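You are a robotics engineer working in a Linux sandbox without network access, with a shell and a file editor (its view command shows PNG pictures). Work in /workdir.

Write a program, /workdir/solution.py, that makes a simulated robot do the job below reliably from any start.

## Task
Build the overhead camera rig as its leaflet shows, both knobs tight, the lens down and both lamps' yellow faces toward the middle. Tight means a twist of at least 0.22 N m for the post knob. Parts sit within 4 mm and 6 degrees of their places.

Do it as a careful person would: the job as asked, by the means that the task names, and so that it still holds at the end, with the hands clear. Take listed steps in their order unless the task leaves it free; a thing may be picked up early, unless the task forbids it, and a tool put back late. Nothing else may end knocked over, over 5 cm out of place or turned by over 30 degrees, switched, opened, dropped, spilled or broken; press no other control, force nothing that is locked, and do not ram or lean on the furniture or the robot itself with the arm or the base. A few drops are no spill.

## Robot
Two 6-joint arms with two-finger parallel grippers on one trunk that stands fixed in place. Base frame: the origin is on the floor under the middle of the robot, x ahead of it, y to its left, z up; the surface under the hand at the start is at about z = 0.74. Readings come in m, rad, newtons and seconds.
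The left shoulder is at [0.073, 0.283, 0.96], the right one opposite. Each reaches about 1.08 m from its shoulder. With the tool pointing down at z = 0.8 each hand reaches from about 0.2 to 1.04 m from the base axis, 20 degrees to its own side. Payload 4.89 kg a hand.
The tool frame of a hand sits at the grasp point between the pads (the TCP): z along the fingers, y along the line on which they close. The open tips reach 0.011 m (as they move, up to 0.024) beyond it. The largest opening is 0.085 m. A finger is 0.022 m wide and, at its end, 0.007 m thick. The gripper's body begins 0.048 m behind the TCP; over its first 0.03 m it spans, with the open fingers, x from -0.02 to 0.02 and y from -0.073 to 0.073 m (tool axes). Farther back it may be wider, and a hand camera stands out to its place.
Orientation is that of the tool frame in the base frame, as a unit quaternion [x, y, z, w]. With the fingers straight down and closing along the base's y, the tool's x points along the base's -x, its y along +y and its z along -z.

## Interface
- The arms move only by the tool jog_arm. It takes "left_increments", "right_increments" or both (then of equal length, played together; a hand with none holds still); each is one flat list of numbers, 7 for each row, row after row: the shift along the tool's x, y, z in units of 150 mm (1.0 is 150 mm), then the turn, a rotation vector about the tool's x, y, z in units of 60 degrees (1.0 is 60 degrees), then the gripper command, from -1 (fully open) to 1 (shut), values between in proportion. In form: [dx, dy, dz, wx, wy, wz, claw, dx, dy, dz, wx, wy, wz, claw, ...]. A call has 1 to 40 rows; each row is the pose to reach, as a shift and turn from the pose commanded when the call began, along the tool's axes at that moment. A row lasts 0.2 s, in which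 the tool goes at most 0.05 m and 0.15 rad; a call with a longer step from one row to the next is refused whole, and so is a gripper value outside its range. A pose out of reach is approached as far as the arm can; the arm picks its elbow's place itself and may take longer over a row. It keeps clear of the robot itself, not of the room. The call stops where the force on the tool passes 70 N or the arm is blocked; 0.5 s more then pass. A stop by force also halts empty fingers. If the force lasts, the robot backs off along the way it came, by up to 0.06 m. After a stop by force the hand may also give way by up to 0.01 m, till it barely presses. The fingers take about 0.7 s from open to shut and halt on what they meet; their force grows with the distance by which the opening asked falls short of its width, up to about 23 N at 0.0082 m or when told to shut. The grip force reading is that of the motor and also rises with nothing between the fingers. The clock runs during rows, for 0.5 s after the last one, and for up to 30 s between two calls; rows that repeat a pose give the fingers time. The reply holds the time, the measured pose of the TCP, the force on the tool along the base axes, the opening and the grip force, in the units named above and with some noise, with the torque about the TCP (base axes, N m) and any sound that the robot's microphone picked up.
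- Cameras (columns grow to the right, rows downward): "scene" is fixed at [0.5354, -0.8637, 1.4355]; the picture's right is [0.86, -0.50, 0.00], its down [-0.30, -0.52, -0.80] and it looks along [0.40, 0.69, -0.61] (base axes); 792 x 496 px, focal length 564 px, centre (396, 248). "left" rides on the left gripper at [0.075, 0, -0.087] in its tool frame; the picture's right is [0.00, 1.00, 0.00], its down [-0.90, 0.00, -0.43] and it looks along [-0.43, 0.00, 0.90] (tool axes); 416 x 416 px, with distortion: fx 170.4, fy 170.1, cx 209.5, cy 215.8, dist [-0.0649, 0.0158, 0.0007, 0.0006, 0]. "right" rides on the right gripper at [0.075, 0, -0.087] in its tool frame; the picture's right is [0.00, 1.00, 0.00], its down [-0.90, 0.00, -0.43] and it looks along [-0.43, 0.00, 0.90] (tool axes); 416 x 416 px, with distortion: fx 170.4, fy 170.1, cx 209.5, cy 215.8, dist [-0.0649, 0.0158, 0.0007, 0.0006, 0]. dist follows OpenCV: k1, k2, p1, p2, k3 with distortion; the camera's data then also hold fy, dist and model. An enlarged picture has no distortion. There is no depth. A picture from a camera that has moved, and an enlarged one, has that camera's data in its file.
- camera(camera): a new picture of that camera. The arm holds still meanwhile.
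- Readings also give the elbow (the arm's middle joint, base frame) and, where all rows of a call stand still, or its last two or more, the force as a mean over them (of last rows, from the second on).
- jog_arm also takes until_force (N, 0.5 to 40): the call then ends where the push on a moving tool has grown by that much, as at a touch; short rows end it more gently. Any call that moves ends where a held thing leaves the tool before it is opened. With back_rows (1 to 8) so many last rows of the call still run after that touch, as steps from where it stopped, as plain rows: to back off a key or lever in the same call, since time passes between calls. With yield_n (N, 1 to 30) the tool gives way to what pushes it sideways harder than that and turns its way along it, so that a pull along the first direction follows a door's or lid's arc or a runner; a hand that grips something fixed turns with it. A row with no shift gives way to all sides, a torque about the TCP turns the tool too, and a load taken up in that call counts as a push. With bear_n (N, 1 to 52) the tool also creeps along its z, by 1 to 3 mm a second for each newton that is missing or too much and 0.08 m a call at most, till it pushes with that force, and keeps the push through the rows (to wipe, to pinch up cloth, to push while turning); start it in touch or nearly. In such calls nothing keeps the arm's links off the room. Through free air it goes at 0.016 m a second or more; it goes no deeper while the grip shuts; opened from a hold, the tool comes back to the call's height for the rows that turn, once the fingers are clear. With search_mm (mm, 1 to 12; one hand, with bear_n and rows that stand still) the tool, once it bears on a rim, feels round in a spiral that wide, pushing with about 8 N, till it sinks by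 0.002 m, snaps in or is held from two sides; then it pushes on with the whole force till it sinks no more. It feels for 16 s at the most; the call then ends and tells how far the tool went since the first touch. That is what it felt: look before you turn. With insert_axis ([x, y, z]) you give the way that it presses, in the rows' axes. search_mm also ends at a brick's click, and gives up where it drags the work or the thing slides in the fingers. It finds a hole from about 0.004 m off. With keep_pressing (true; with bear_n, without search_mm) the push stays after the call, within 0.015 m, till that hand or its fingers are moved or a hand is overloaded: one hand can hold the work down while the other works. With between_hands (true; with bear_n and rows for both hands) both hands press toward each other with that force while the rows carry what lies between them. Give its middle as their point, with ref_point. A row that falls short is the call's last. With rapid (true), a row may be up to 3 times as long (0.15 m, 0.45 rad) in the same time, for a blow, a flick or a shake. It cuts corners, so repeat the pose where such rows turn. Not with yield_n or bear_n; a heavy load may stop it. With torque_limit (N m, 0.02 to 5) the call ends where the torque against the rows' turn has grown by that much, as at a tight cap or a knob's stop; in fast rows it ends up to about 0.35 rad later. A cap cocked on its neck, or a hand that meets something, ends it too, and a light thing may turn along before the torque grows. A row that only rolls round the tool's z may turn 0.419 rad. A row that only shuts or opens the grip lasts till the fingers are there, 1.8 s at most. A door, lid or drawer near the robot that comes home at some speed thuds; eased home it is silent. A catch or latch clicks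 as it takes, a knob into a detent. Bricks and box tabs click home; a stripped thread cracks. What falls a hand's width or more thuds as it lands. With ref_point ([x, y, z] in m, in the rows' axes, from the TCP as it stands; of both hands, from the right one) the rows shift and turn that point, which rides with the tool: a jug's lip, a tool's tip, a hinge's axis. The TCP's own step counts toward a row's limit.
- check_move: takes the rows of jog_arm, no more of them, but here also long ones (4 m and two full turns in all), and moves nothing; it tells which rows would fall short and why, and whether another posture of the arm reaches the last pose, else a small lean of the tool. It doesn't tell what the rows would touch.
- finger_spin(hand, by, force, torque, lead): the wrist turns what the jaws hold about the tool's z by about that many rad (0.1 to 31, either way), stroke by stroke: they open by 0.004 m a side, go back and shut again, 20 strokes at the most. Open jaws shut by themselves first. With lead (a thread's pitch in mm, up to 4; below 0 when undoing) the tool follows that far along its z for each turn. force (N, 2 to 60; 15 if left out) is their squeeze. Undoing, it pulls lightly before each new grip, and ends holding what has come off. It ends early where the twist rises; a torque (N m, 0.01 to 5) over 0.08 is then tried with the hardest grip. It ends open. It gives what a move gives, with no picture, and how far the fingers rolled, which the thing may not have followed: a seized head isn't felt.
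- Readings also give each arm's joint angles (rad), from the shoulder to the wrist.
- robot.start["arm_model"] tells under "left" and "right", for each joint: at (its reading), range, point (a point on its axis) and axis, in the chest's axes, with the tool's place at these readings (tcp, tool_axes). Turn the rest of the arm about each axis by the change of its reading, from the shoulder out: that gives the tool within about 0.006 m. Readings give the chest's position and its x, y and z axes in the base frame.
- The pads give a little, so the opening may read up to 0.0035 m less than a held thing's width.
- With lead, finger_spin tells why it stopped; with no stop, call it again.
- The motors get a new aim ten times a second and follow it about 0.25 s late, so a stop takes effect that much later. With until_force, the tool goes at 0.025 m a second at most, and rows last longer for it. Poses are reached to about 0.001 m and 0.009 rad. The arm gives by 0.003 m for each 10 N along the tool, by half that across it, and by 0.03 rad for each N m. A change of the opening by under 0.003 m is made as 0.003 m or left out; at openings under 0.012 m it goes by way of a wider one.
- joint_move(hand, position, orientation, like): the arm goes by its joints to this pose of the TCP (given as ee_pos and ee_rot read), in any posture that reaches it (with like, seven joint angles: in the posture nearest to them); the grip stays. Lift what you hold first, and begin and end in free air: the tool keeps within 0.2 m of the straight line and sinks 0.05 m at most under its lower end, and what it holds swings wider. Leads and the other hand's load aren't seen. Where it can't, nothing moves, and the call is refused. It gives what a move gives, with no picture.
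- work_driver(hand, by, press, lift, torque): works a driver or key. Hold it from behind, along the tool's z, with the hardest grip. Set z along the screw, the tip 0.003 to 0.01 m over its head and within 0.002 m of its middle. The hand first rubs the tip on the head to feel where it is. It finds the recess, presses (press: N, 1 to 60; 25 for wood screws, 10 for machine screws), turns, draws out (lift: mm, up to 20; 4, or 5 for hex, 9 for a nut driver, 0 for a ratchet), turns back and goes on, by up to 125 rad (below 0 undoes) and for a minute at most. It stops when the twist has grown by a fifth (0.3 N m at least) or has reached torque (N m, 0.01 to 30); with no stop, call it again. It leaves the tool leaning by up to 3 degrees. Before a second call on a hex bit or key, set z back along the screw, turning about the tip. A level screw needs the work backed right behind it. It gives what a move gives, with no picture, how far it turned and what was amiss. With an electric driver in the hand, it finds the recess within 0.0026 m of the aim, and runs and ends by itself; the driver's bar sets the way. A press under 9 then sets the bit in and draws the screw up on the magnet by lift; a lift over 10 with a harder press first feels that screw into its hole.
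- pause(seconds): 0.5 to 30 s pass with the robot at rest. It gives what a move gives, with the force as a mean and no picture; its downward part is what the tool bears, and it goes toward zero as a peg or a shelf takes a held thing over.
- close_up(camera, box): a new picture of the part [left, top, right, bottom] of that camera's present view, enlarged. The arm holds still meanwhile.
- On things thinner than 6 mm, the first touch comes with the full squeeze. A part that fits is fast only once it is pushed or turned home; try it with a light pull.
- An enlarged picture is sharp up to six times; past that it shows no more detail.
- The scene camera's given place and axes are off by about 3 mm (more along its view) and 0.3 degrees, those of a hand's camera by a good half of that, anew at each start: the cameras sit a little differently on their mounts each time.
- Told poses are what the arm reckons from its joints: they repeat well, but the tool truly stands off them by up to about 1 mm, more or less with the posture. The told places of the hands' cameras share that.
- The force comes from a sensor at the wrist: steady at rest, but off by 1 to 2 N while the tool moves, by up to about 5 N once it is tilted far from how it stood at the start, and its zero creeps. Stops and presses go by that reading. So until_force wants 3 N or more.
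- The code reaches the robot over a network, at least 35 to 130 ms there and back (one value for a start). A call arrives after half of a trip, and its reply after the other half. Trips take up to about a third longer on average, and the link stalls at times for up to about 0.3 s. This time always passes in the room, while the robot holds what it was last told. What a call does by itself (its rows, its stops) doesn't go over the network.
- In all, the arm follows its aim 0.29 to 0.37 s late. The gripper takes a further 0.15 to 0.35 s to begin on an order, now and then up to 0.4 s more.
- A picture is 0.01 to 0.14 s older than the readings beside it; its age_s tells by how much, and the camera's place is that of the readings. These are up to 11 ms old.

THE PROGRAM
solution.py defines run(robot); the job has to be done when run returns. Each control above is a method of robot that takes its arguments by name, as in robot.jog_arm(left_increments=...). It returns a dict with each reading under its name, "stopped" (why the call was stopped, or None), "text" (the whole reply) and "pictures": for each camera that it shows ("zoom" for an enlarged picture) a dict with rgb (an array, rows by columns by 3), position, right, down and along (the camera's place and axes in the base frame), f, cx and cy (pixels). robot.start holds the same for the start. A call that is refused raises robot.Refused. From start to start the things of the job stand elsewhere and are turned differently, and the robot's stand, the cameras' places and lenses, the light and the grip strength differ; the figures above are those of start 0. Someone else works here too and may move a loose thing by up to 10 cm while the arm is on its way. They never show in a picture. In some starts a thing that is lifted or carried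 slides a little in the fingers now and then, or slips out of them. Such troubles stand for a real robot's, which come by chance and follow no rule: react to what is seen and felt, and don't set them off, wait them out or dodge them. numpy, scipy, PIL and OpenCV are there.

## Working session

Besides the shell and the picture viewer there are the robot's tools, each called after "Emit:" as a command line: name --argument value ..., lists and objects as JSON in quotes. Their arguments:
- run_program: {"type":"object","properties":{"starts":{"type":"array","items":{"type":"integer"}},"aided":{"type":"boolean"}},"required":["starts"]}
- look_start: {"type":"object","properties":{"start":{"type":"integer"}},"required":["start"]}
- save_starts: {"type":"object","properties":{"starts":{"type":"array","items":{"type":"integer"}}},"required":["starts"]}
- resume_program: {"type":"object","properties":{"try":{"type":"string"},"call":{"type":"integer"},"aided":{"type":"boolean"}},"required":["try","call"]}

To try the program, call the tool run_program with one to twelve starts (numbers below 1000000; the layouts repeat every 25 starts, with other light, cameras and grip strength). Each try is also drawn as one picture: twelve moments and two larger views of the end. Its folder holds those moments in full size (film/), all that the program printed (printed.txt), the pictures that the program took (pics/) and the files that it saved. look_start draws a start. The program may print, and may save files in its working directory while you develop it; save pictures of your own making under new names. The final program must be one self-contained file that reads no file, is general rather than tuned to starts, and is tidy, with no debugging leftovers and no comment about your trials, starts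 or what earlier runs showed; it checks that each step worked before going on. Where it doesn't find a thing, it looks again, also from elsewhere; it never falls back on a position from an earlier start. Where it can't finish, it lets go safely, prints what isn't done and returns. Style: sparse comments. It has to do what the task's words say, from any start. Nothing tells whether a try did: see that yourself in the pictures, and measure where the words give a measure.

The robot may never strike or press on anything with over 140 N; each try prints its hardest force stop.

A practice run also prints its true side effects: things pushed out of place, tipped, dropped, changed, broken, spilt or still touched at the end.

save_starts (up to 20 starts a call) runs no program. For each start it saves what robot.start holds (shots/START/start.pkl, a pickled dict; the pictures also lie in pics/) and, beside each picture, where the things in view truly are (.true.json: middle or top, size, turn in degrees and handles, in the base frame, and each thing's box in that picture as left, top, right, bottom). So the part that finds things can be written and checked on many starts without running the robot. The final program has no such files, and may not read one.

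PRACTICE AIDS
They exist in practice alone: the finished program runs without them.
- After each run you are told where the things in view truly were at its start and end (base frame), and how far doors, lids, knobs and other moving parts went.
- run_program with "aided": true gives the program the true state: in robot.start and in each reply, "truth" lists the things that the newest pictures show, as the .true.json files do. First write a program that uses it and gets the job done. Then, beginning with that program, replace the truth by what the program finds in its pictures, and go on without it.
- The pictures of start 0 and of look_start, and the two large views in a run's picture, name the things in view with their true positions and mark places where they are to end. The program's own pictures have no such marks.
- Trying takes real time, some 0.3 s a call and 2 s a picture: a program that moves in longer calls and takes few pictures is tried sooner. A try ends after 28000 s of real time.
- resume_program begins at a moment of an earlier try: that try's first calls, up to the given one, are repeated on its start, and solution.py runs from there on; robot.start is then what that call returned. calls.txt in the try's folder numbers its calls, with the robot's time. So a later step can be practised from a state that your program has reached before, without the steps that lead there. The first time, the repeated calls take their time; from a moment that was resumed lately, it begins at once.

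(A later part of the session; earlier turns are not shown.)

```bash
cd /workdir && cat src/40_* src/45_*
```

```text
# ---------------------------------------------------------------- pictures and edge fitting

class View:
    def __init__(self, picture, camera, T=None, blinds=()):
        self.camera = camera
        self.rgb = np.ascontiguousarray(picture["rgb"])
        axes = np.stack([picture["right"], picture["down"], picture["along"]], axis=1)
        self.told = trued(pose(axes, picture["position"]))
        self.T = self.told if T is None else T
        self.f = np.array([picture["f"], picture.get("fy") or picture["f"]])
        self.centre = np.array([picture["cx"], picture["cy"]]) - 0.5
        self.dist = picture.get("dist")
        self.size = np.array(self.rgb.shape[1::-1])
        self.blinds = list(blinds)
        self.tool = None
        self.wood = None
        self.labels = None
        self.floor = None

    @property
    def eye(self):
        return self.T[:3, 3]

    def project(self, points):
        local = (points - self.eye) @ self.T[:3, :3]
        xy = np.clip(local[..., :2] / np.maximum(local[..., 2:], 1e-3), -2.5, 2.5)
        if self.dist is not None:
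            k1, k2, p1, p2, k3 = self.dist
            x, y = xy[..., 0], xy[..., 1]
            r = x * x + y * y
            gain = 1 + r * (k1 + r * (k2 + r * k3))
            xy = np.stack([x * gain + 2 * p1 * x * y + p2 * (r + 2 * x * x),
                           y * gain + p1 * (r + 2 * y * y) + 2 * p2 * x * y], axis=-1)
        return xy * self.f + self.centre

    def inside(self, uv, margin=2):
        return np.all((uv >= margin) & (uv <= self.size - 1 - margin), axis=-1)

    def hidden(self, points, bodies=()):
        out = np.zeros(len(points), bool)
        for shape, T in [*self.blinds, *bodies]:
            back = inverse(T)
            out |= shape.hides(apply(back, self.eye), apply(back, points), skin=-0.5 * MM)
        return out

    def mask(self, bodies, grow=0):
        out = np.zeros(self.size[::-1], np.uint8)
        for shape, T in bodies:
            for solid in shape.solids:
                corners = apply(T, solid.corners)
                if solid is not self.floor and ((corners - self.eye) @ self.T[:3, 2]).max() > 0:
                    cv2.fillConvexPoly(out, cv2.convexHull(np.round(self.project(corners)).astype(np.int32)), 1)
        return (cv2.dilate(out, np.ones((2 * grow + 1, 2 * grow + 1), np.uint8)) if grow else out) > 0

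    def smooth(self, blur):
        return cv2.GaussianBlur(self.rgb.astype(np.float32), (0, 0), blur)


@lru_cache(8)
def denoised(view):
    return view.smooth(0.6)


@lru_cache(8)
def slopes(view, blur):
    """The colour gradient's tensor, scaled so that a clear edge gives about one."""
    image = np.log(view.smooth(blur) + 25)
    gx, gy = (cv2.Sobel(image, cv2.CV_32F, *d, scale=blur / 8 / 0.12) for d in ((1, 0), (0, 1)))
    xx, xy, yy = (cv2.transform(product, np.ones((1, 3))) for product in (gx * gx, gx * gy, gy * gy))
    return np.dstack([xx, xy, yy]) / (xx + yy + 1)[..., None]


def sample(image, uv):
    grid = np.asarray(uv, np.float32).reshape(-1, 2)
    padded = np.zeros((-(-len(grid) // 256) * 256, 2), np.float32)
    padded[:len(grid)] = grid
    out = cv2.remap(image, padded.reshape(-1, 256, 2), None, cv2.INTER_LINEAR, borderMode=cv2.BORDER_REPLICATE)
    return out.reshape(-1, *image.shape[2:])[:len(grid)].reshape(uv.shape[:-1] + image.shape[2:])


def visible_edges(shape, T, view, others=(), most=500):
    eye = apply(inverse(T), view.eye)
    points, tangents = shape.edges(eye)
    keep = view.inside(view.project(apply(T, points)), 4) & (norm(np.cross(tangents, unit(points - eye))) > 0.3)
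    points, tangents = points[keep], tangents[keep]
    stride = 1 + len(points) // (2 * most)
    points, tangents = points[::stride], tangents[::stride]
    keep = ~shape.hides(eye, points) & ~view.hidden(apply(T, points), others)
    return points[keep], tangents[keep]


def project_edges(view, T, points, tangents):
    uv = view.project(apply(T, points))
    run = unit(view.project(apply(T, points + tangents * 0.2 * MM)) - uv)
    return uv, np.stack([-run[..., 1], run[..., 0]], axis=-1)


def edge_peaks(view, uv, normals, reach):
    """Offsets along the normals at which the colour steps, and how clear each step is (0 to 1)."""
    offsets = np.arange(-reach - 2, reach + 3, dtype=float)
    lines = uv[:, None] + offsets[:, None] * normals[:, None]
    side = np.stack([normals[:, 1], -normals[:, 0]], axis=1)[:, None]
    profile = sum(sample(denoised(view), lines + side * s) for s in (-1.5, 0, 1.5)) / 3
    step = norm(profile[:, 2:] - profile[:, :-2])
    before, here, after = step[:, :-2], step[:, 1:-1], step[:, 2:]
    peak = (here >= before) & (here > after) & view.inside(lines[:, 2:-2], 1)
    where = offsets[2:-2] + 0.5 * (before - after) / np.minimum(before - 2 * here + after, -1e-6)
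    contrast = np.maximum(here - 4, 0) / (profile[:, 2:-2].mean(2) + 40)
    return np.where(peak, where, 0), peak * contrast ** 2 / (contrast ** 2 + 0.13 ** 2)


def match_edges(view, uv, normals, spread):
    where, clear = edge_peaks(view, uv, normals, int(2.5 * spread) + 1)
    weight = clear * np.exp(-0.5 * (where / spread) ** 2)
    best = weight.argmax(1)[:, None]
    return np.take_along_axis(where, best, 1)[:, 0], np.take_along_axis(weight, best, 1)[:, 0]


def edge_jacobian(view, points, normals, frame):
    """Pixels along the normals for each small twist of the points in the given frame."""
    uv = view.project(points)
    pull = np.stack([np.sum((view.project(points + d * 1e-5) - uv) * normals, axis=1) / 1e-5
                     for d in frame[:3, :3].T], axis=1)
    return np.hstack([pull, np.cross(apply(inverse(frame), points), pull)])


@dataclass
class Fit:
    T: np.ndarray
    score: float = 0.0
    count: int = 0
    sigma: np.ndarray = field(default_factory=lambda: np.ones(6))


def edge_votes(view, poses, points, tangents, blur):
    """For each pose, how many of the edge points lie on a like edge in the blurred picture."""
    if len(points) < 8:
        return np.zeros(len(poses))
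    if len(poses) > 300:
        return np.concatenate([edge_votes(view, half, points, tangents, blur) for half in np.array_split(poses, 2)])
    uv, n = project_edges(view, poses, points, tangents)
    t = sample(slopes(view, float(blur)), uv)
    lie = t[..., 0] * n[..., 0] ** 2 + 2 * t[..., 1] * n[..., 0] * n[..., 1] + t[..., 2] * n[..., 1] ** 2
    return np.sum(lie ** 2 / (t[..., 0] + t[..., 2] + 1e-6) * view.inside(uv), axis=1)


def scan_edges(shape, T, views, frame, spans, others=(), keep=3):
    """The poses on a grid of twists in the frame whose edges lie best on the pictures' edges."""
    size = norm(apply(inverse(frame) @ T, shape.corners)).max()
    travel = np.asarray(spans) * np.repeat([1, size / 1.5], 3)
    step = next(s for s in np.arange(1.2, 30, 0.2) * MM if np.prod(2 * np.ceil(travel / s) + 1) < 2500)
    axes = [np.linspace(-span, span, 2 * int(np.ceil(way / step)) + 1) for span, way in zip(spans, travel)]
    grid = np.stack(np.meshgrid(*axes, indexing="ij"), axis=-1)
    poses = frame @ twist(grid.reshape(-1, 6)) @ inverse(frame) @ T
    total = np.zeros(len(poses))
    for view in views:
        points, tangents = visible_edges(shape, T, view, others, most=110)
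        if len(points) >= 8:
            pixels = step * view.f[0] / norm(apply(T, points).mean(0) - view.eye)
            total += edge_votes(view, poses, points, tangents, np.clip(round(pixels * 0.6), 1, 6))
    cube = total.reshape(grid.shape[:-1])
    tops = np.flatnonzero(cube == ndimage.maximum_filter(cube, 3))
    tops = tops[np.argsort(-total[tops])[:keep]]
    return poses[tops[total[tops] >= 0.75 * total[tops[0]]]]


def refine_edges(shape, T, views, frame, sigmas, others=(), prior=None, spreads=(4, 3, 2, 1.5, 1.2, 1.0)):
    """Least squares on the edges; sigmas say how far each twist in the frame may stray from the prior pose."""
    prior = T if prior is None else prior
    stiff = 1 / np.asarray(sigmas, float) ** 2
    normal, score, count = np.diag(stiff), 0.0, 0
    for turn, spread in enumerate(spreads):
        if turn % 2 == 0:
            edges = [visible_edges(shape, T, view, others) for view in views]
        normal = np.diag(stiff)
        push = -stiff * untwist(inverse(frame) @ T @ inverse(prior) @ frame)
        score, count = 0.0, 0
        for view, (points, tangents) in zip(views, edges):
            if len(points) < 4:
                continue
            uv, normals = project_edges(view, T, points, tangents)
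            offset, weight = match_edges(view, uv, normals, spread)
            J = edge_jacobian(view, apply(T, points), normals, frame)
            normal += 0.25 * J.T @ (J * weight[:, None])
            push += 0.25 * J.T @ (offset * weight)
            score, count = score + weight.sum(), count + len(weight)
        T = trued(frame @ twist(np.linalg.solve(normal, push)) @ inverse(frame) @ T)
    return Fit(T, score / max(count, 1), count, np.sqrt(np.diag(np.linalg.inv(normal))))


def lead(shape, A, B, views, others):
    """By how many points the edges that only pose A has show better than those that only pose B has."""
    total = 0.0
    for view in views:
        edges = [(T, *visible_edges(shape, T, view, others, most=5000)) for T in (A, B)]
        for sign, (T, points, tangents), (U, rivals, _) in zip((1, -1), edges, edges[::-1]):
            own = KDTree(apply(U, rivals)).query(apply(T, points))[0] > 2 * MM
            if own.any():
                total += sign * np.sum(match_edges(view, *project_edges(view, T, points[own], tangents[own]), 1.2)[1] - 0.3)
    return total


def right_way_round(kind, T, views, others):
    """A pose, or a half turn of it that has the same bulk, if the pictures clearly show that instead."""
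    shape, core = kind.shape, pose(None, kind.shape.core.middle)
    turned = T @ core @ twist(np.pi * np.eye(6)[3:6 if kind.turns % 2 else 4]) @ inverse(core)
    leads = [lead(shape, U, T, views, others) if apply(U, shape.corners)[:, 2].min() > TABLE - 5 * MM else 0 for U in turned]
    return turned[np.argmax(leads)] if max(leads) > 15 else T


def fit_edges(shape, T, views, frame, spans, sigmas, others=()):
    starts = [T, *scan_edges(shape, T, views, frame, spans, others)]
    return max((refine_edges(shape, start, views, frame, sigmas, others, T) for start in starts),
               key=lambda fit: fit.score)


# ---------------------------------------------------------------- finding parts by colour and outline

COLOURS = ("wood", "red", "yellow", "blue", "pale", "grey", "dark")
CELL = 4 * MM
PLATE = 12 * MM
LEVELS = np.array([4, 10, 17, 25, 35, 48, 63, 76]) * MM
AREA = np.array([[0.54, -0.76], [1.34, 0.68]])
EASIEST_FIRST = ("base", "bar", "camera", "dish", "cradle", "knob", "windscreen", "hood", "post", "lamp", "microphone")


def tones(view):
    light = np.log(view.smooth(0.8) + 8)
    return np.dstack([light[..., 0] - light[..., 1], light[..., 1] - light[..., 2], light[..., 1]])


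def wood_tone(views):
    """The commonest warm hue in the pictures, with its usual brightness."""
    pixels = np.vstack([tones(view)[::4, ::4].reshape(-1, 3) for view in views])
    pixels = pixels[(pixels[:, 0] + pixels[:, 1] > 0.38) & (pixels[:, 2] > 3.8)]
    for spread in (0.2, 0.1, 0.05):
        pixels = pixels[norm(pixels[:, :2] - np.median(pixels[:, :2], axis=0)) < spread]
    return np.median(pixels, axis=0)


def colours(view):
    if view.labels is None:
        red, yellow, light = np.moveaxis(tones(view) - view.wood, 2, 0)
        wood = (np.abs(red) < 0.08) & (np.abs(yellow) < 0.11) & (light > -0.9) & (light < 0.45)
        tests = [wood, red > 0.35, yellow > 0.3, red < -0.38, light > -0.05, light > -0.62]
        view.labels = np.select(tests, range(len(tests)), len(tests)).astype(np.uint8)
    return view.labels


def bases_among(parts):
    return [part for part in parts if part.kind.name == "base"]


def past_plate(views, parts):
    """The pictures with the base's plate counted as table, so that what has fallen onto it shows."""
    views = [copy(view) for view in views]
    for base, view in itertools.product(bases_among(parts), views):
        view.labels = colours(view) * ~(view.mask([base.body], 2) & painted(colours(view), ("grey",)))
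        view.floor = base.kind.shape.solids[0]
    return views


def painted(labels, paint):
    return np.array([name in paint for name in COLOURS])[labels]


def gather(view, image, points):
    """Which points lie in the picture, and the image's values there."""
    uv = np.vstack([np.round(view.project(some)).astype(np.int16) for some in np.array_split(points, 1 + len(points) // 30000)])
    inside = np.flatnonzero(view.inside(uv, 0)).astype(np.int32)
    return inside, image[uv[inside, 1], uv[inside, 0]]


class Volume:
    """For cells just above the table: what each picture shows there."""

    def __init__(self, views, table, bases):
        self.axes = [np.arange(low, high, CELL) for low, high in AREA.T]
        cells = np.stack(np.meshgrid(*self.axes, TABLE + LEVELS, indexing="ij"), axis=-1, dtype=np.float32)
        self.floors = [(0.0, table.covers(cells[:, :, 0], 5 * MM))]
        self.floors += [(PLATE, base.kind.shape.distance(apply(inverse(base.T), cells[:, :, 0])) < 5 * MM) for base in bases]
        self.size = cells.shape[:3]
        self.views = views
        self.pixels = [gather(view, np.arange(view.size.prod(), dtype=np.int32).reshape(view.size[::-1]),
                              cells.reshape(-1, 3)) for view in views]
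        self.share = None

    def count(self, known):
        """The share of the pictures that show each colour in a cell, where no known part is in the way."""
        votes = np.zeros((len(COLOURS) + 1, np.prod(self.size)), np.uint8)
        for view, (inside, pixel) in zip(self.views, self.pixels):
            labels = np.where(view.mask(view.blinds + [part.body for part in known], 2), len(COLOURS), colours(view))
            votes[labels.ravel()[pixel], inside] += 1
        seen = votes[:-1].sum(0, np.float32)
        self.share = (votes[:-1] / np.maximum(seen, 1.5)).reshape(-1, *self.size)
        self.share[0][seen.reshape(self.size) == 0] = 0.2

    def mean(self, cube, probes, yaw, spots):
        offset = np.round(apply(flat(0, 0, 0, yaw), probes)[:, :2] / CELL).astype(int)
        i, j = (np.clip(spots[:, None, k] + offset[:, k], 0, self.size[k] - 1) for k in (0, 1))
        return cube[i, j, np.searchsorted(LEVELS, probes[:, 2] - 1e-6)].mean(1)

    def propose(self, kind, rest, height, area):
        """Poses at which the part's colours fill its body and the table shows round it."""
        T = shifted(kind.resting(rest), Z * height)
        reach = np.abs(apply(T, kind.shape.corners)[:, :2]).max(0) + 14 * MM
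        probes = np.stack(np.meshgrid(*[np.arange(-r, r, 2 * MM) for r in reach], LEVELS, indexing="ij"), axis=-1)
        local = apply(inverse(T), probes)
        gap = kind.shape.distance(local)
        under = np.minimum.accumulate(gap[..., ::-1], axis=2)[..., ::-1]
        shuffled = np.random.default_rng(0).permutation
        outer = shuffled(probes[(under > 7 * MM) & (under < 12 * MM)])[:60]
        zones = [(sum(self.share[COLOURS.index(name)] for name in paint),
                  shuffled(probes[(gap < -1.5 * MM) & (local[..., 2] > low * MM) & (local[..., 2] < high * MM)])[:60])
                 for paint, low, high in kind.zones or [(kind.paint, 0, 200)]]
        free = np.minimum(self.share[0] * 2.5, 1)
        near = ndimage.maximum_filter(zones[0][0].max(2), 13) > 0.5
        spots = np.argwhere(near & area)
        whole = 2 * np.pi if kind.zones else np.pi
        yaws = [0.0] if kind.turns > 4 and abs(T[2, 2]) > 0.9 else np.arange(0, whole, 9 * MM / norm(reach))
        best, turn = np.zeros((2, *self.size[:2]))
        for yaw in yaws:
            at = spots[self.mean(zones[0][0], zones[0][1][:8], yaw, spots) > 0.35]
            filled = np.prod([self.mean(*zone, yaw, at) for zone in zones], axis=0) ** (2 / len(zones))
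            score = filled * self.mean(free, outer, yaw, at)
            better = score > best[tuple(at.T)]
            best[tuple(at[better].T)], turn[tuple(at[better].T)] = score[better], yaw
        tops = np.argwhere((best == ndimage.maximum_filter(best, 9)) & (best > max(0.05, 0.3 * best.max())))
        tops = tops[np.argsort(-best[tuple(tops.T)])[:8]]
        return [flat(self.axes[0][i], self.axes[1][j], TABLE, turn[i, j]) @ T for i, j in tops]


def views_of(kind, T, views, most=6):
    """The pictures that show the most of a part."""
    points = apply(T, kind.shape.balls[:, :3])
    shown = [np.mean(view.inside(view.project(points), 6) & ~view.hidden(points))
             / norm(points.mean(0) - view.eye) for view in views]
    return [views[k] for k in np.argsort(shown)[::-1][:most] if shown[k] > 0.25 * max(shown)]


def colour_match(kind, T, views, others=()):
    """How well the part's paint fills its outline and ends there, and how well its marks show (-1 to 1)."""
    fill, rim, marks = np.zeros(2), np.zeros(2), np.zeros(2)
    for view in views:
        labels = colours(view)
        paint = painted(labels, kind.paint)
        shown = ~view.mask([*view.blinds, *others], 1)
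        grow = max(1, round(1.5 * MM * view.f[0] / norm(apply(T, kind.middle) - view.eye)))
        body = [(kind.shape, T)]
        inner, outer = view.mask(body) & shown, view.mask(body, 4 * grow) & ~view.mask(body, grow) & shown
        fill += np.sum(paint[inner] + 0.5 * (~paint[inner] & (labels[inner] > 0))), inner.sum()
        rim += np.sum((labels[outer] == 0) + 0.6 * (~paint[outer] & (labels[outer] > 0))), outer.sum()
        for colour, points in kind.marks:
            points = points[~kind.shape.hides(apply(inverse(T), view.eye), points, 0.0)]
            points = apply(T, points)
            label = gather(view, labels, points[~view.hidden(points, others)])[1]
            marks += np.sum(np.where(label == COLOURS.index(colour), 1, -1)), len(label)
    return fill[0] / (fill[1] + 1), rim[0] / (rim[1] + 1), marks[0] / (marks[1] + 6)


def rated(kind, fit, views, others):
    T = right_way_round(kind, fit.T, views, others) if fit.score > 0.3 else fit.T
    if T is not fit.T:
        fit = refine_edges(kind.shape, T, views, pose(None, apply(T, kind.middle)), [0.5 * MM] * 3 + [0.002] * 3, others)
    fill, rim, marks = colour_match(kind, fit.T, views, others)
    return Part(kind, fit.T, fit.score * (fit.count > 20) * fill * rim * (1 + 0.3 * marks))


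def fit_resting(kind, T, views, others=(), span=6 * MM, flips=True, rise=0.7 * MM, tilt=1e-4):
    """Fits a part that lies on a level, either way round where that makes a difference; the better one first."""
    extent = T[:3, :3] * (kind.shape.bounds[1] - kind.middle)
    long = extent[:2, np.argmax(norm(extent[:2].T))]
    frame = flat(*apply(T, kind.middle), np.arctan2(long[1], long[0]))
    spun = kind.turns == ROUND and abs(T[2, 2]) > 0.9
    turn = 0 if spun else np.pi / 5 if kind.turns == 5 else min(1.5 * span / norm(long), 0.5)
    sigmas = [0.02, 0.02, rise, tilt, tilt, 1e-4 if spun else 0.5]
    starts = [T]
    if flips and (kind.turns == 1 or abs(T[2, 2]) < 0.9):
        starts.append(frame @ flat(0, 0, 0, np.pi) @ inverse(frame) @ T)
    found = []
    for start in starts:
        slim = kind.name in ("post", "bar")
        fit = fit_edges(kind.shape, start, views, frame, [0 if slim else span, span, 0, 0, 0, turn], sigmas, others)
        if slim:
            along = fit.T @ inverse(start) @ frame
            fit = fit_edges(kind.shape, fit.T, views, along, [span + 25 * MM, 0, 0, 0, 0, 0], sigmas, others)
        found.append(rated(kind, fit, views, others))
    return sorted(found, key=lambda part: -part.score)


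def fit_leaning(kind, T, views, others):
    """Fits a part that may lie any way on others, by ever smaller random moves from a pose."""
    chance, shape = np.random.default_rng(0), kind.shape
    probes = kind.middle + 0.92 * (chance.permutation(shape.corners)[:80] - kind.middle)
    paints = [np.where(view.mask([*view.blinds, *others]), 0.6, painted(colours(view), kind.paint)).astype(np.float32) for view in views]
    sizes = np.repeat([7 * MM, min(0.4, 0.014 / norm(shape.bounds[1] - kind.middle))], 3)
    for size in 0.8 ** np.arange(10):
        frame = pose(None, apply(T, kind.middle))
        poses = frame @ twist(np.vstack([np.zeros(6), chance.normal(0, size * sizes, (500, 6))])) @ inverse(frame) @ T
        low = apply(poses, shape.corners)[..., 2].min(1) - TABLE
        poses[:, 2, 3] += np.clip(low, 0, 0.025) - low
        votes, fill = np.zeros((2, len(poses)))
        for view, paint in zip(views, paints):
            pixels = size * 3 * MM * view.f[0] / norm(frame[:3, 3] - view.eye)
            votes += edge_votes(view, poses, *visible_edges(shape, T, view, others, most=80), np.clip(round(pixels), 1, 6))
            fill += sample(paint, view.project(apply(poses, probes))).mean(1)
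        T = poses[np.argmax(votes * fill ** 6)]
    part = rated(kind, refine_edges(shape, T, views, frame, [4 * MM] * 3 + [0.1] * 3, others), views, others)
    part.askew = True
    return part


def overlap(a, b):
    return any(other.kind.shape.distance(apply(inverse(other.T) @ one.T, one.kind.shape.balls[:, :3])).min() < -2 * MM
               for one, other in ((a, b), (b, a)))


def detect(views, table, wanted, known, toppled=False):
    """The best matches for a list of kinds, clear of the known parts and of each other."""
    views = past_plate(views, known)
    volume = Volume(views, table, bases_among(known))
    taken, missing = [], list(wanted)
    for least in (0.4, 0.22):
        for kind in [KINDS[name] for name in EASIEST_FIRST if KINDS[name] in missing]:
            volume.count(known + taken)
            others = [part.body for part in known + taken]
            guesses = []
            for rest, floor in itertools.product(kind.rests if toppled else kind.rests[:1], volume.floors):
                poses = [(T, views_of(kind, T, views)) for T in volume.propose(kind, rest, *floor)]
                matches = [(np.prod(colour_match(kind, T, best, others)[:2]), T, best) for T, best in poses]
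                guesses += sorted(matches, key=lambda guess: -guess[0])[:8 if rest is kind.rests[0] else 3]
            found = []
            for match, T, best in sorted(guesses, key=lambda guess: -guess[0]):
                sure = [part for part in found if part.score > 0.45]
                if match < 0.25 or (len(sure) >= missing.count(kind) and not toppled):
                    break
                if toppled or not any(overlap(Part(kind, T), other) for other in sure):
                    found.append(fit_resting(kind, T, best, others)[0])
            if toppled and sum(part.score > 0.5 for part in found) < missing.count(kind):
                for _, T, best in sorted(guesses, key=lambda guess: -guess[0])[:6]:
                    found.append(fit_leaning(kind, T, best, others))
                    found[-1].score *= 0.85
            for part in sorted(found, key=lambda part: -part.score):
                if kind in missing and part.score > least and not any(overlap(part, other) for other in known + taken):
                    taken.append(part)
                    missing.remove(kind)
    return taken


class Table:
    """The top's outline, and how far each place lies from the things on it that are no parts of the rig."""
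    STEP = 10 * MM

    def __init__(self):
        axes = [np.arange(low, high, self.STEP) for low, high in AREA.T] + [TABLE + np.arange(0.005, 0.34, self.STEP)]
        self.cells = np.stack(np.meshgrid(*axes, indexing="ij"), axis=-1)
        self.gaps = np.ones(self.cells.shape[:3])
        self.front, self.back = AREA[:, 0]
        self.sides = None

    def map_outline(self, views):
        floor = self.cells[:, :, 0].reshape(-1, 3) * [1, 1, 0] + Z * TABLE
        wood, seen = np.zeros((2, len(floor)))
        for view in views:
            inside, label = gather(view, np.where(view.mask(view.blinds, 2), -1, colours(view).astype(int)), floor)
            wood[inside] += label == 0
            seen[inside] += label >= 0
        top = ndimage.binary_opening((wood > 0.7 * seen).reshape(self.cells.shape[:2]), np.ones((4, 4)))
        corners = floor[top.ravel(), :2]
        self.sides = ConvexHull(corners).equations
        self.front, self.back = np.percentile(corners[:, 0], [0.5, 99.5]) + [-self.STEP, self.STEP]

    def inside(self, points):
        return self.STEP / 2 - (points[..., :2] @ self.sides[:, :2].T + self.sides[:, 2]).max(-1)

    def covers(self, points, margin=0.0):
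        return self.inside(points) > margin

    def map_clutter(self, views, parts):
        points = self.cells.reshape(-1, 3)
        wood, other = np.zeros((2, len(points)))
        for view in views:
            masked = view.mask(view.blinds + [part.body for part in parts], 4)
            inside, label = gather(view, np.where(masked, -1, colours(view).astype(int)), points)
            wood[inside] += label == 0
            other[inside] += label > 0
        wood, other = wood.reshape(self.gaps.shape), other.reshape(self.gaps.shape)
        foot = (other[..., 0] >= 2) & (wood[..., 0] < 0.25 * other[..., 0]) & self.covers(self.cells[:, :, 0], self.STEP)
        foot = ndimage.binary_opening(foot, np.ones((2, 2)))
        solid = np.logical_and.accumulate(wood < 0.25 * other + 0.1, axis=2) & foot[..., None]
        solid[..., 8:] = ndimage.binary_opening(solid[..., 8:], np.ones((3, 3, 1)))
        solid[..., :4] |= ndimage.binary_dilation(foot)[..., None]
        self.gaps = (ndimage.distance_transform_edt(~solid) - 0.7) * self.STEP if solid.any() else np.ones(solid.shape)

    def clutter(self, points):
        index = (points - self.cells[0, 0, 0]) / self.STEP
        above = np.maximum(points[..., 2] - self.cells[0, 0, -1, 2], 0)
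        return ndimage.map_coordinates(self.gaps, np.moveaxis(index, -1, 0), order=1, mode="nearest") + above / 2

    def distance(self, points):
        """To the top, which may be thick, to the wall behind it and to the clutter."""
        ahead, above = self.front - points[..., 0], points[..., 2] - TABLE
        top = np.hypot(np.maximum(ahead, 0), np.maximum(above, 0)) + np.minimum(np.maximum(ahead, above), 0)
        return np.minimum(np.minimum(top, self.back - points[..., 0]), self.clutter(points))
```

```bash
cd /workdir && cat src/60_*
```

```text
# ---------------------------------------------------------------- the leaflet, and where things are to go

LIFT = 0.03
HOVER = 0.014
SAG = 4 * MM
STRETCH = 8 * MM
EASY = 2.2


@dataclass(eq=False)
class Seat:
    kind: Kind
    on: "Seat"
    T: np.ndarray
    part: Part = None
    studs: tuple = ()
    tight: bool = False

    @property
    def done(self):
        return self.part is not None and (self.tight or self.kind.name != "knob")

    def nominal(self, base):
        return base if self.on is None else self.on.nominal(base) @ self.T

    @property
    def rise(self):
        return self.kind.depth * MM + HOVER


def leaflet():
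    """The seats in the order of the steps. On the base, x points to the right and y to the back."""
    def seat(name, on, x, y, z, yaw=0):
        seats.append(Seat(KINDS[name], on, flat(x * MM, y * MM, z * MM, yaw * DEG)))
        return seats[-1]

    seats = []
    base = seat("base", None, 0, 0, 0)
    seat("dish", base, 0, 20, 12)
    lamps = [seat("lamp", base, side * 105, -35, 12, -side * 90) for side in (-1, 1)]
    for lamp in lamps:
        seat("hood", lamp, 0, 0, 52)
    posts = [seat("post", base, side * 150, 20, 12) for side in (-1, 1)]
    bar = seat("bar", base, 0, 20, 182)
    bar.studs = posts
    for post in posts:
        seat("knob", post, 0, 0, 180)
    seat("camera", seat("cradle", bar, 0, 0, 10), 0, 0, -14)
    seat("windscreen", seat("microphone", bar, 100, 0, 10), 0, 0, 40)
    return seats


SOCKETS = np.array([[-150, 20, 28], [150, 20, 28]]) * MM
SIDES = (1, -1)
PUSHERS = np.array([pose(rot(heading * DEG * Z) @ rot(-pitch * DEG * Y) @ DOWN @ rot(roll * DEG * Z))
                    for heading in range(-50, 51, 10) for pitch in (20, 40, 50, 58, 66) for roll in range(-150, 151, 30)])


def shoulder_distance(points):
    return np.min([norm((points - shoulder(side))[..., :2]) for side in SIDES], axis=0)


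def is_upright(tools):
    return tools[..., 2, 2] < -0.999


def gap_between(part, others):
    balls = part.kind.shape.balls
    return gap_to_parts(apply(part.T, balls[:, :3]), balls[:, 3], others)


def gap_to_lane(part, lane):
    balls = part.kind.shape.balls
    local = np.abs(apply(inverse(lane), apply(part.T, balls[:, :3]))[..., :2])
    gaps = (norm(np.maximum(local - [0.17, 0.07], 0)) - balls[:, 3]).min(1)
    return min(gaps[-1] - (6 * MM if part.kind.name == "bar" else 0), gaps.min() + 6 * MM)


@dataclass
class Staging:
    cost: float = np.inf
    carries: list = ()
    place: np.ndarray = None


@dataclass
class Nudge:
    """The tool comes to the start, goes on till it touches a part, and makes the swing with that."""
    cost: float = np.inf
    side: int = 0
    start: np.ndarray = None
    touch: np.ndarray = None
    swing: np.ndarray = None


class Layout:
    """What stands where, and plans that follow from that."""

    def __init__(self):
        self.table = Table()
        self.parts = []
        self.seats = leaflet()
        self.traces = {}
        self.lane = []

    @property
    def base(self):
        return self.seats[0].part

    @property
    def site(self):
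        """Where the base is to stand: at the end of its lane while it has yet to slide along that."""
        return self.lane[-1] if len(self.lane) else self.base.T

    @property
    def rig(self):
        return [seat.part for seat in self.seats if seat.part]

    @property
    def loose(self):
        return [part for part in self.parts if part not in self.rig]

    @property
    def missing(self):
        return [kind for kind in KINDS.values() for _ in range(kind.count - sum(p.kind is kind for p in self.parts))]

    def seat_for(self, part):
        """The open seat of a part's kind that its twin serves worst."""
        twins = [other for other in self.loose if other.kind is part.kind and other is not part]
        seats = [seat for seat in self.seats[::-1] if seat.kind is part.kind and not seat.part]
        return max(seats, key=lambda seat: any(self.direct(twin, seat).cost > 2 for twin in twins))

    def besides(self, part):
        return [other for other in self.parts if other is not part]

    def forget(self, part):
        self.parts = self.besides(part)
        self.traces[part.kind] = part.middle

    def move(self, part, T):
        """Gives a part a new pose, and with it all that is mounted on it."""
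        for seat in self.seats:
            if seat.part and seat.on and seat.on.part is part:
                self.move(seat.part, T @ inverse(part.T) @ seat.part.T)
        part.T = trued(T)

    def at_step(self, seat, part):
        """The rig and the other loose parts as they will stand when it is this seat's turn."""
        earlier = self.seats[:self.seats.index(seat)]
        gone = [kind for kind in KINDS.values() if all(s in earlier for s in self.seats if s.kind is kind)]
        rig = [Part(s.kind, s.nominal(self.site)) for s in earlier]
        return rig, [other for other in self.loose if other is not part and other.kind not in gone]

    def takes(self, part, T, parts, allowed=None):
        return {side: access(side, part.kind, T, LIFT, self.table, parts, stretch=STRETCH,
                             allowed=None if allowed is None else np.isfinite(allowed[side].costs)) for side in SIDES}

    def effort(self, part, T, parts):
        return min((take.costs + grips_of(part.kind).costs).min() for take in self.takes(part, T, parts).values())

    def puts(self, seat, rig, loose):
        supports = [part for part in rig if part.kind is seat.on.kind]
        allowed = is_upright(grips_of(seat.kind).poses) if seat.kind.name == "knob" else None
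        return {side: access(side, seat.kind, seat.nominal(self.site), seat.rise, self.table, rig + loose, supports, allowed)
                for side in SIDES}

    @staticmethod
    def carry(kind, takes, puts):
        return min((best_carry(side, kind, takes[side], puts[side]) for side in SIDES), key=lambda carry: carry.cost)

    def direct(self, part, seat):
        rig, loose = self.at_step(seat, part)
        puts = self.puts(seat, rig, loose)
        return self.carry(part.kind, self.takes(part, part.T, rig + loose, puts), puts)

    def order_twins(self):
        """Of two like seats, the one farther from the parts comes first, so that the other is not in the way."""
        def rank(seat):
            places = [part.middle for part in self.parts if part.kind is seat.kind]
            return list(KINDS).index(seat.kind.name), -norm(seat.nominal(self.base.T)[:3, 3] - np.mean(places, axis=0))
        self.seats = sorted(self.seats, key=rank)

    def pairing(self, kind):
        """The open seats of a kind, each with the loose part that suits it best and the direct carry."""
        seats = [seat for seat in self.seats if seat.kind is kind and not seat.part]
        parts = [part for part in self.loose if part.kind is kind]
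        carries = {(seat, part): self.direct(part, seat) for seat in seats for part in parts}
        order = min(itertools.permutations(parts), key=lambda order: sum(
            min(carries[pair].cost, 4) * weight for pair, weight in zip(zip(seats, order), (1.05, 1))))
        return [(seat, part, carries[seat, part]) for seat, part in zip(seats, order)]

    def shut_in(self, part, seat):
        """Whether the rig will be in the way of the hand that fetches a part when its turn comes."""
        if part.middle[0] > self.base.middle[0] and self.direct(part, seat).cost > 2:
            return True
        return self.effort(part, part.T, sum(self.at_step(seat, part), [])) > 1.5

    def free_places(self, part, goal, parts, rest):
        """Poses on the table with room round them, the handiest first."""
        kind, parts = part.kind, parts + [Part(self.base.kind, T) for T in self.lane[::2]]
        spots = np.array(list(itertools.product(np.arange(0.63, 1.0, 0.015), np.arange(-0.62, 0.5, 0.02))))
        turns = kind.turns if abs(rot(rest)[2, 2]) > 0.9 else 1
        yaws = [0.0] if turns > 4 else np.arange(0, 2 * np.pi / turns, np.pi / 6)
        turned = twist(np.outer(yaws, [0, 0, 0, 0, 0, 1])) @ kind.resting(rest)
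        places = shifted(np.tile(turned, (len(spots), 1, 1)), np.repeat(np.c_[spots, np.full(len(spots), TABLE)], len(yaws), 0))
        balls = kind.shape.balls[::1 + len(kind.shape.balls) // 50]
        centres = apply(places, np.vstack([balls[:, :3], kind.shape.corners[:4]]))
        radii = np.r_[balls[:, 3], np.zeros(4)]
        middles = apply(places, kind.middle[None])[:, 0]
        keep = self.table.covers(centres, 8 * MM).all(1) & (shoulder_distance(middles) < 0.9)
        places, centres, middles = places[keep], centres[keep], middles[keep]
        room = np.minimum(gap_to_parts(centres, radii, parts), self.table.clutter(centres).min(1) - 0.02)
        costs = 25 * np.maximum(0.05 - room, 0) + 0.7 * norm(middles - part.middle) + 0.7 * norm(middles - goal[:3, 3])
        costs += 5 * np.maximum(0.67 - middles[:, 0], 0) + 5 * np.maximum(shoulder_distance(middles) - 0.8, 0)
        costs[room < 0.014] = np.inf
        while len(costs) and np.isfinite(costs.min()):
            k = costs.argmin()
            there = Part(kind, places[k])
            if gap_between(there, parts) < 0.014 or (len(self.lane) and gap_to_lane(there, self.lane) < 0.018):
                costs[k] = np.inf
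                continue
            yield costs[k], places[k]
            alike = np.sum(places[:, :3, :3] * places[k, :3, :3], axis=(1, 2)) > 2.9
            costs[(norm(middles - middles[k]) < 0.05) & alike] = np.inf
            costs += 0.15 * alike + 0.15 * (norm(middles - middles[k]) < 0.05)

    def staging(self, part, seat, keep_out=()):
        """The cheapest way to set a part down out of the way, lying so that it can later go to its seat."""
        rig, loose = self.at_step(seat, part)
        kind, now = part.kind, self.besides(part)
        takes, puts = self.takes(part, part.T, now), self.puts(seat, rig, loose)
        best = Staging()
        if not any(np.isfinite(take.costs).any() for take in takes.values()):
            return best
        rests = [(rest, 1) for rest in kind.rests[:kind.rest_of(part.T) + 1]]
        for rest, hands in rests[:1] + [(kind.rests[0], 2)] * (len(rests) > 1) + rests[1:]:
            usual = rest is kind.rests[0]
            places = self.free_places(part, seat.nominal(self.site), [*now, *keep_out], rest)
            for tried, (cost, place) in enumerate(itertools.islice(places, 8 if hands == 2 else 60 if usual else 24)):
                if best.cost < hands ** 2 + 0.15 * tried:
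                    break
                lands = self.takes(part, shifted(place, Z * SAG * (not usual)), now, takes if hands == 1 else None)
                carries = [self.carry(kind, takes, lands)] if hands == 1 else self.handover(part, takes, lands)
                cost += sum(carry.cost for carry in carries) if carries else np.inf
                if cost < best.cost:
                    later = self.carry(kind, self.takes(part, place, rig + loose, puts), puts).cost
                    best = min(best, Staging(cost + (later if usual else min(later, 4)), carries, place), key=lambda way: way.cost)
            if best.carries:
                break
        return best

    def handover(self, part, takes, lands):
        """Two carries that turn a part over: one hand lifts it, and the other takes it from that in the air."""
        grips, back = grips_of(part.kind), inverse(part.T)
        pairs = []
        for side in SIDES:
            first, second = grips.costs + takes[side].costs, grips.costs + lands[-side].costs
            for i, j, turn in itertools.product(cheapest(first, 24), cheapest(second, 40), part.kind.symmetries[:6]):
                given, taken = back @ takes[side].tools[i], turn @ grips.poses[j]
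                if -0.8 < given[:3, 2] @ taken[:3, 2] < 0.5:
                    pairs.append((first[i] + second[j], side, i, j, given, taken))
        fitting = (pair for pair in sorted(pairs, key=lambda pair: pair[0])
                   if hands_pass(pair[4], grips.widths[pair[2]], pair[5], grips.widths[pair[3]]))
        for cost, side, i, j, given, taken in itertools.islice(fitting, 8):
            T = meeting(part.kind, {side: given, -side: taken}, self.table, self.besides(part))
            if T is not None:
                return [Carry(cost, side, grips.widths[i], takes[side].tools[i], takes[side].openings[i], T @ given),
                        Carry(1.0, -side, grips.widths[j], T @ taken, grips.widths[j] + SLACKS[1], lands[-side].tools[j])]
        return []

    def hindrances(self, part, seat):
        """Small groups of loose parts that may be what bars the grips on a part, or takes up the room for it."""
        others = [other for other in self.loose if other is not part]
        free, *with_each = (np.concatenate([take.costs for take in self.takes(part, part.T, self.rig + group).values()])
                            for group in [[]] + [[other] for other in others])
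        hems = [{other for other, costs in zip(others, with_each) if np.isinf(costs[k])} for k in cheapest(free, 60)]
        hems += [{other for other in others if gap_between(part, [other]) < gap} for gap in (0.01, 0.025, FAR)]
        places = itertools.islice(self.free_places(part, seat.nominal(self.site), self.rig, part.kind.rests[0]), 60)
        crowds = [{other for other in others if gap_between(Part(part.kind, T), [other]) < 0.03} for _, T in places]
        groups = dict.fromkeys(tuple(other for other in others if other in hem | crowd) for hem in hems for crowd in [set(), *crowds])
        return sorted(filter(None, groups), key=len)[:10] if np.isfinite(free).any() else []

    def clearing(self, part):
        """A loose part that keeps a part from being moved, with a way to set it down elsewhere."""
        seat = self.seat_for(part)
        for group in self.hindrances(part, seat):
            thinned = copy(self)
            thinned.parts = [other for other in self.parts if other not in group]
            place = thinned.staging(part, seat).place
            for other in group if place is not None else ():
                keep_out = [Part(part.kind, place), Part(self.base.kind, flat(*part.middle))]
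                staging = self.staging(other, self.seat_for(other), keep_out)
                if staging.carries:
                    return other, staging
        return part, Staging()

    def turns_to_take(self, part, pivot, sense):
        """The steps by which a part has to swing about a pivot before it can be taken, if the way is free."""
        others, swings = self.besides(part), []
        for angle in np.arange(1, 11) * sense * 11 * DEG:
            swings.append(flat(*pivot, angle) @ flat(*-pivot))
            there = Part(part.kind, swings[-1] @ part.T)
            if gap_between(there, others) < min(4 * MM, gap_between(part, others)) or not self.table.covers(there.middle[None], 0.025)[0]:
                break
            if self.effort(part, there.T, others) < EASY:
                return swings
        return []

    def nudge(self, part):
        """The best push with shut fingers on an end of a part that turns it toward where it can be taken."""
        core, balls, best = part.kind.shape.core, hand_balls(0), Nudge()
        middle, tips = apply(part.T, core.middle), balls[balls[:, 3] < 0.005, :3]
        halves = sorted((part.T[:3, :3] * core.half).T * [1, 1, 0], key=norm)[1:]
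        if self.effort(part, part.T, self.besides(part)) < EASY:
            return best
        for (along, across), end, sense in itertools.product((halves, halves[::-1]), (1, -1), (1, -1)):
            out, lever = end * unit(along), max(norm(along) - 9 * MM, 6 * MM)
            swings = self.turns_to_take(part, middle - out * (0.4 * norm(halves[1])) ** 2 / lever, sense)
            if not swings:
                continue
            way = sense * np.cross(Z, out)
            spot = middle + lever * out - norm(across) * way
            touches = shifted(PUSHERS, spot - 0.03 * way - tip(0) * PUSHERS[:, :3, 2])
            lowest = apply(touches, tips)[..., 2].min(1) - 3.5 * MM
            touches[:, 2, 3] += max(middle[2] - 6 * MM, TABLE + 3 * MM) - lowest
            for _ in range(4):
                touches = shifted(touches, np.outer(gap_to_parts(apply(touches, balls[:, :3]), balls[:, 3], [part]), way))
            short = ((spot - apply(touches, tips)) @ way).min(1)
            starts = shifted(touches, -0.01 * way)
            for side, (done, swing) in itertools.product(SIDES, enumerate(swings[:2])):
                costs = len(swings) - done + np.where(short < 0.018, 30 * short, np.inf)
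                for tools, parts in ((starts, self.parts), (swing @ touches, self.besides(part))):
                    costs += 0.3 * tool_access(side, tools, np.zeros(len(tools)), 0.0, self.table, parts, stretch=STRETCH, slacks=[0])[0]
                k = costs.argmin()
                best = min(best, Nudge(costs[k], side, starts[k], touches[k], swing), key=lambda nudge: nudge.cost)
        return best

    def base_way(self, awkward):
        """Poses through which to slide the base so that its knobs come within reach, and what lies in that way."""
        start = pulled = self.base.T
        along = start[:3, 0] * -np.sign(start[0, 0])
        while shoulder_distance(apply(pulled, SOCKETS)).max() > 0.985 and abs(along[0]) > 0.5:
            pulled = shifted(pulled, 0.02 * along)
        yaws = [turn + tilt * DEG for turn in (np.pi / 2, -np.pi / 2) for tilt in (-6, 0, 6)
                if abs(wrap(turn - yaw_of(start))) < 2.1]
        goals = np.array([start] + [flat(x, y, start[2, 3], yaw) for x in np.arange(0.74, 0.88, 0.01)
                                    for y in np.arange(-0.16, 0.13, 0.01) for yaw in yaws])
        knobs = apply(goals, SOCKETS)
        goals = goals[(shoulder_distance(knobs).max(1) < 0.853) & (shoulder_distance(knobs.mean(1)) < 0.88)]
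        outline = np.c_[rectangle(170, 70, 6) * MM]
        options = []
        for goal in goals:
            way = np.concatenate([between(start, pulled, np.linspace(0, 1, 4)), between(pulled, goal, np.linspace(0, 1, 9))])
            corners = apply(way, outline)
            if self.table.covers(corners, 5 * MM).all() and self.table.clutter(corners).min() > 0.012:
                travel = norm(corners[-1] - corners[0]).max()
                gaps = [gap_to_lane(part, way) for part in self.loose] if travel > MM else []
                blockers = [part for part, gap in zip(self.loose, gaps) if gap < 0.014]
                tight = sum(30 * (0.03 - gap) for gap in gaps if 0.014 <= gap < 0.03)
                strain = 50 * max(0.0, shoulder_distance(apply(goal, SOCKETS)).max() - 0.845)
                moves = sum(1 + 0.5 * (part.kind.name == "bar") + 2 * (part in awkward) for part in blockers)
                options.append((moves + 4 * travel + tight + strain, pulled, way, blockers))
        if not options:
            raise Trouble("the base cannot be brought within reach")
        return min(options, key=lambda option: option[0])[1:]

    def socket_grips(self, side, socket, way):
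        """Tool poses along the way, and what each grip costs up to each of its poses."""
        grips = make_grips(self.base.kind.shape, [Pinch(SOCKETS[socket] / MM, axis, 30.8, (9, 5)) for axis in (X, Y)])
        tools = way[:, None] @ grips.poses
        costs, openings = (values.reshape(tools.shape[:2]) for values in tool_access(
            side, tools.reshape(-1, 4, 4), np.tile(grips.widths, len(way)), 0.0, self.table, self.besides(self.base)))
        roll = solve_joints(side, tools)[0][..., 5]
        costs[1:][np.abs(np.diff(roll, axis=0)) > 1] = np.inf
        return tools, np.maximum.accumulate(costs + grips.costs, axis=0), openings

    def drag(self, goal, hands):
        """For the longest stretch toward the goal that one hold allows: each side's tool poses and openings."""
        way = between(self.base.T, goal, np.linspace(0, 1, 7))
        grips = {key: self.socket_grips(*key, way) for key in itertools.product(SIDES, (0, 1))}
        teams = [((1, 0), (-1, 1)), ((1, 1), (-1, 0))] if hands == 2 else [(key,) for key in grips]
        for last in range(len(way) - 1, 0, -1):
            options = []
            for team in teams:
                for choice in itertools.product(*[cheapest(grips[key][1][last], 8) for key in team]):
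                    cost = sum(grips[key][1][last, k] for key, k in zip(team, choice))
                    options.append((cost, {key[0]: (grips[key][0][:last + 1, k], grips[key][2][:last + 1, k])
                                           for key, k in zip(team, choice)}))
            for cost, holds in sorted(options, key=lambda option: option[0]):
                bodies = [arm_balls(side, solve_joints(side, np.concatenate([tools, backed(tools)]))[0], hand_balls(60))
                          for side, (tools, _) in holds.items()]
                if hands == 1 or gap_to_balls(*bodies[0], *bodies[1]).min() > 0.03:
                    return way[:last + 1], holds
        raise Trouble("the base cannot be taken by its sockets")
```

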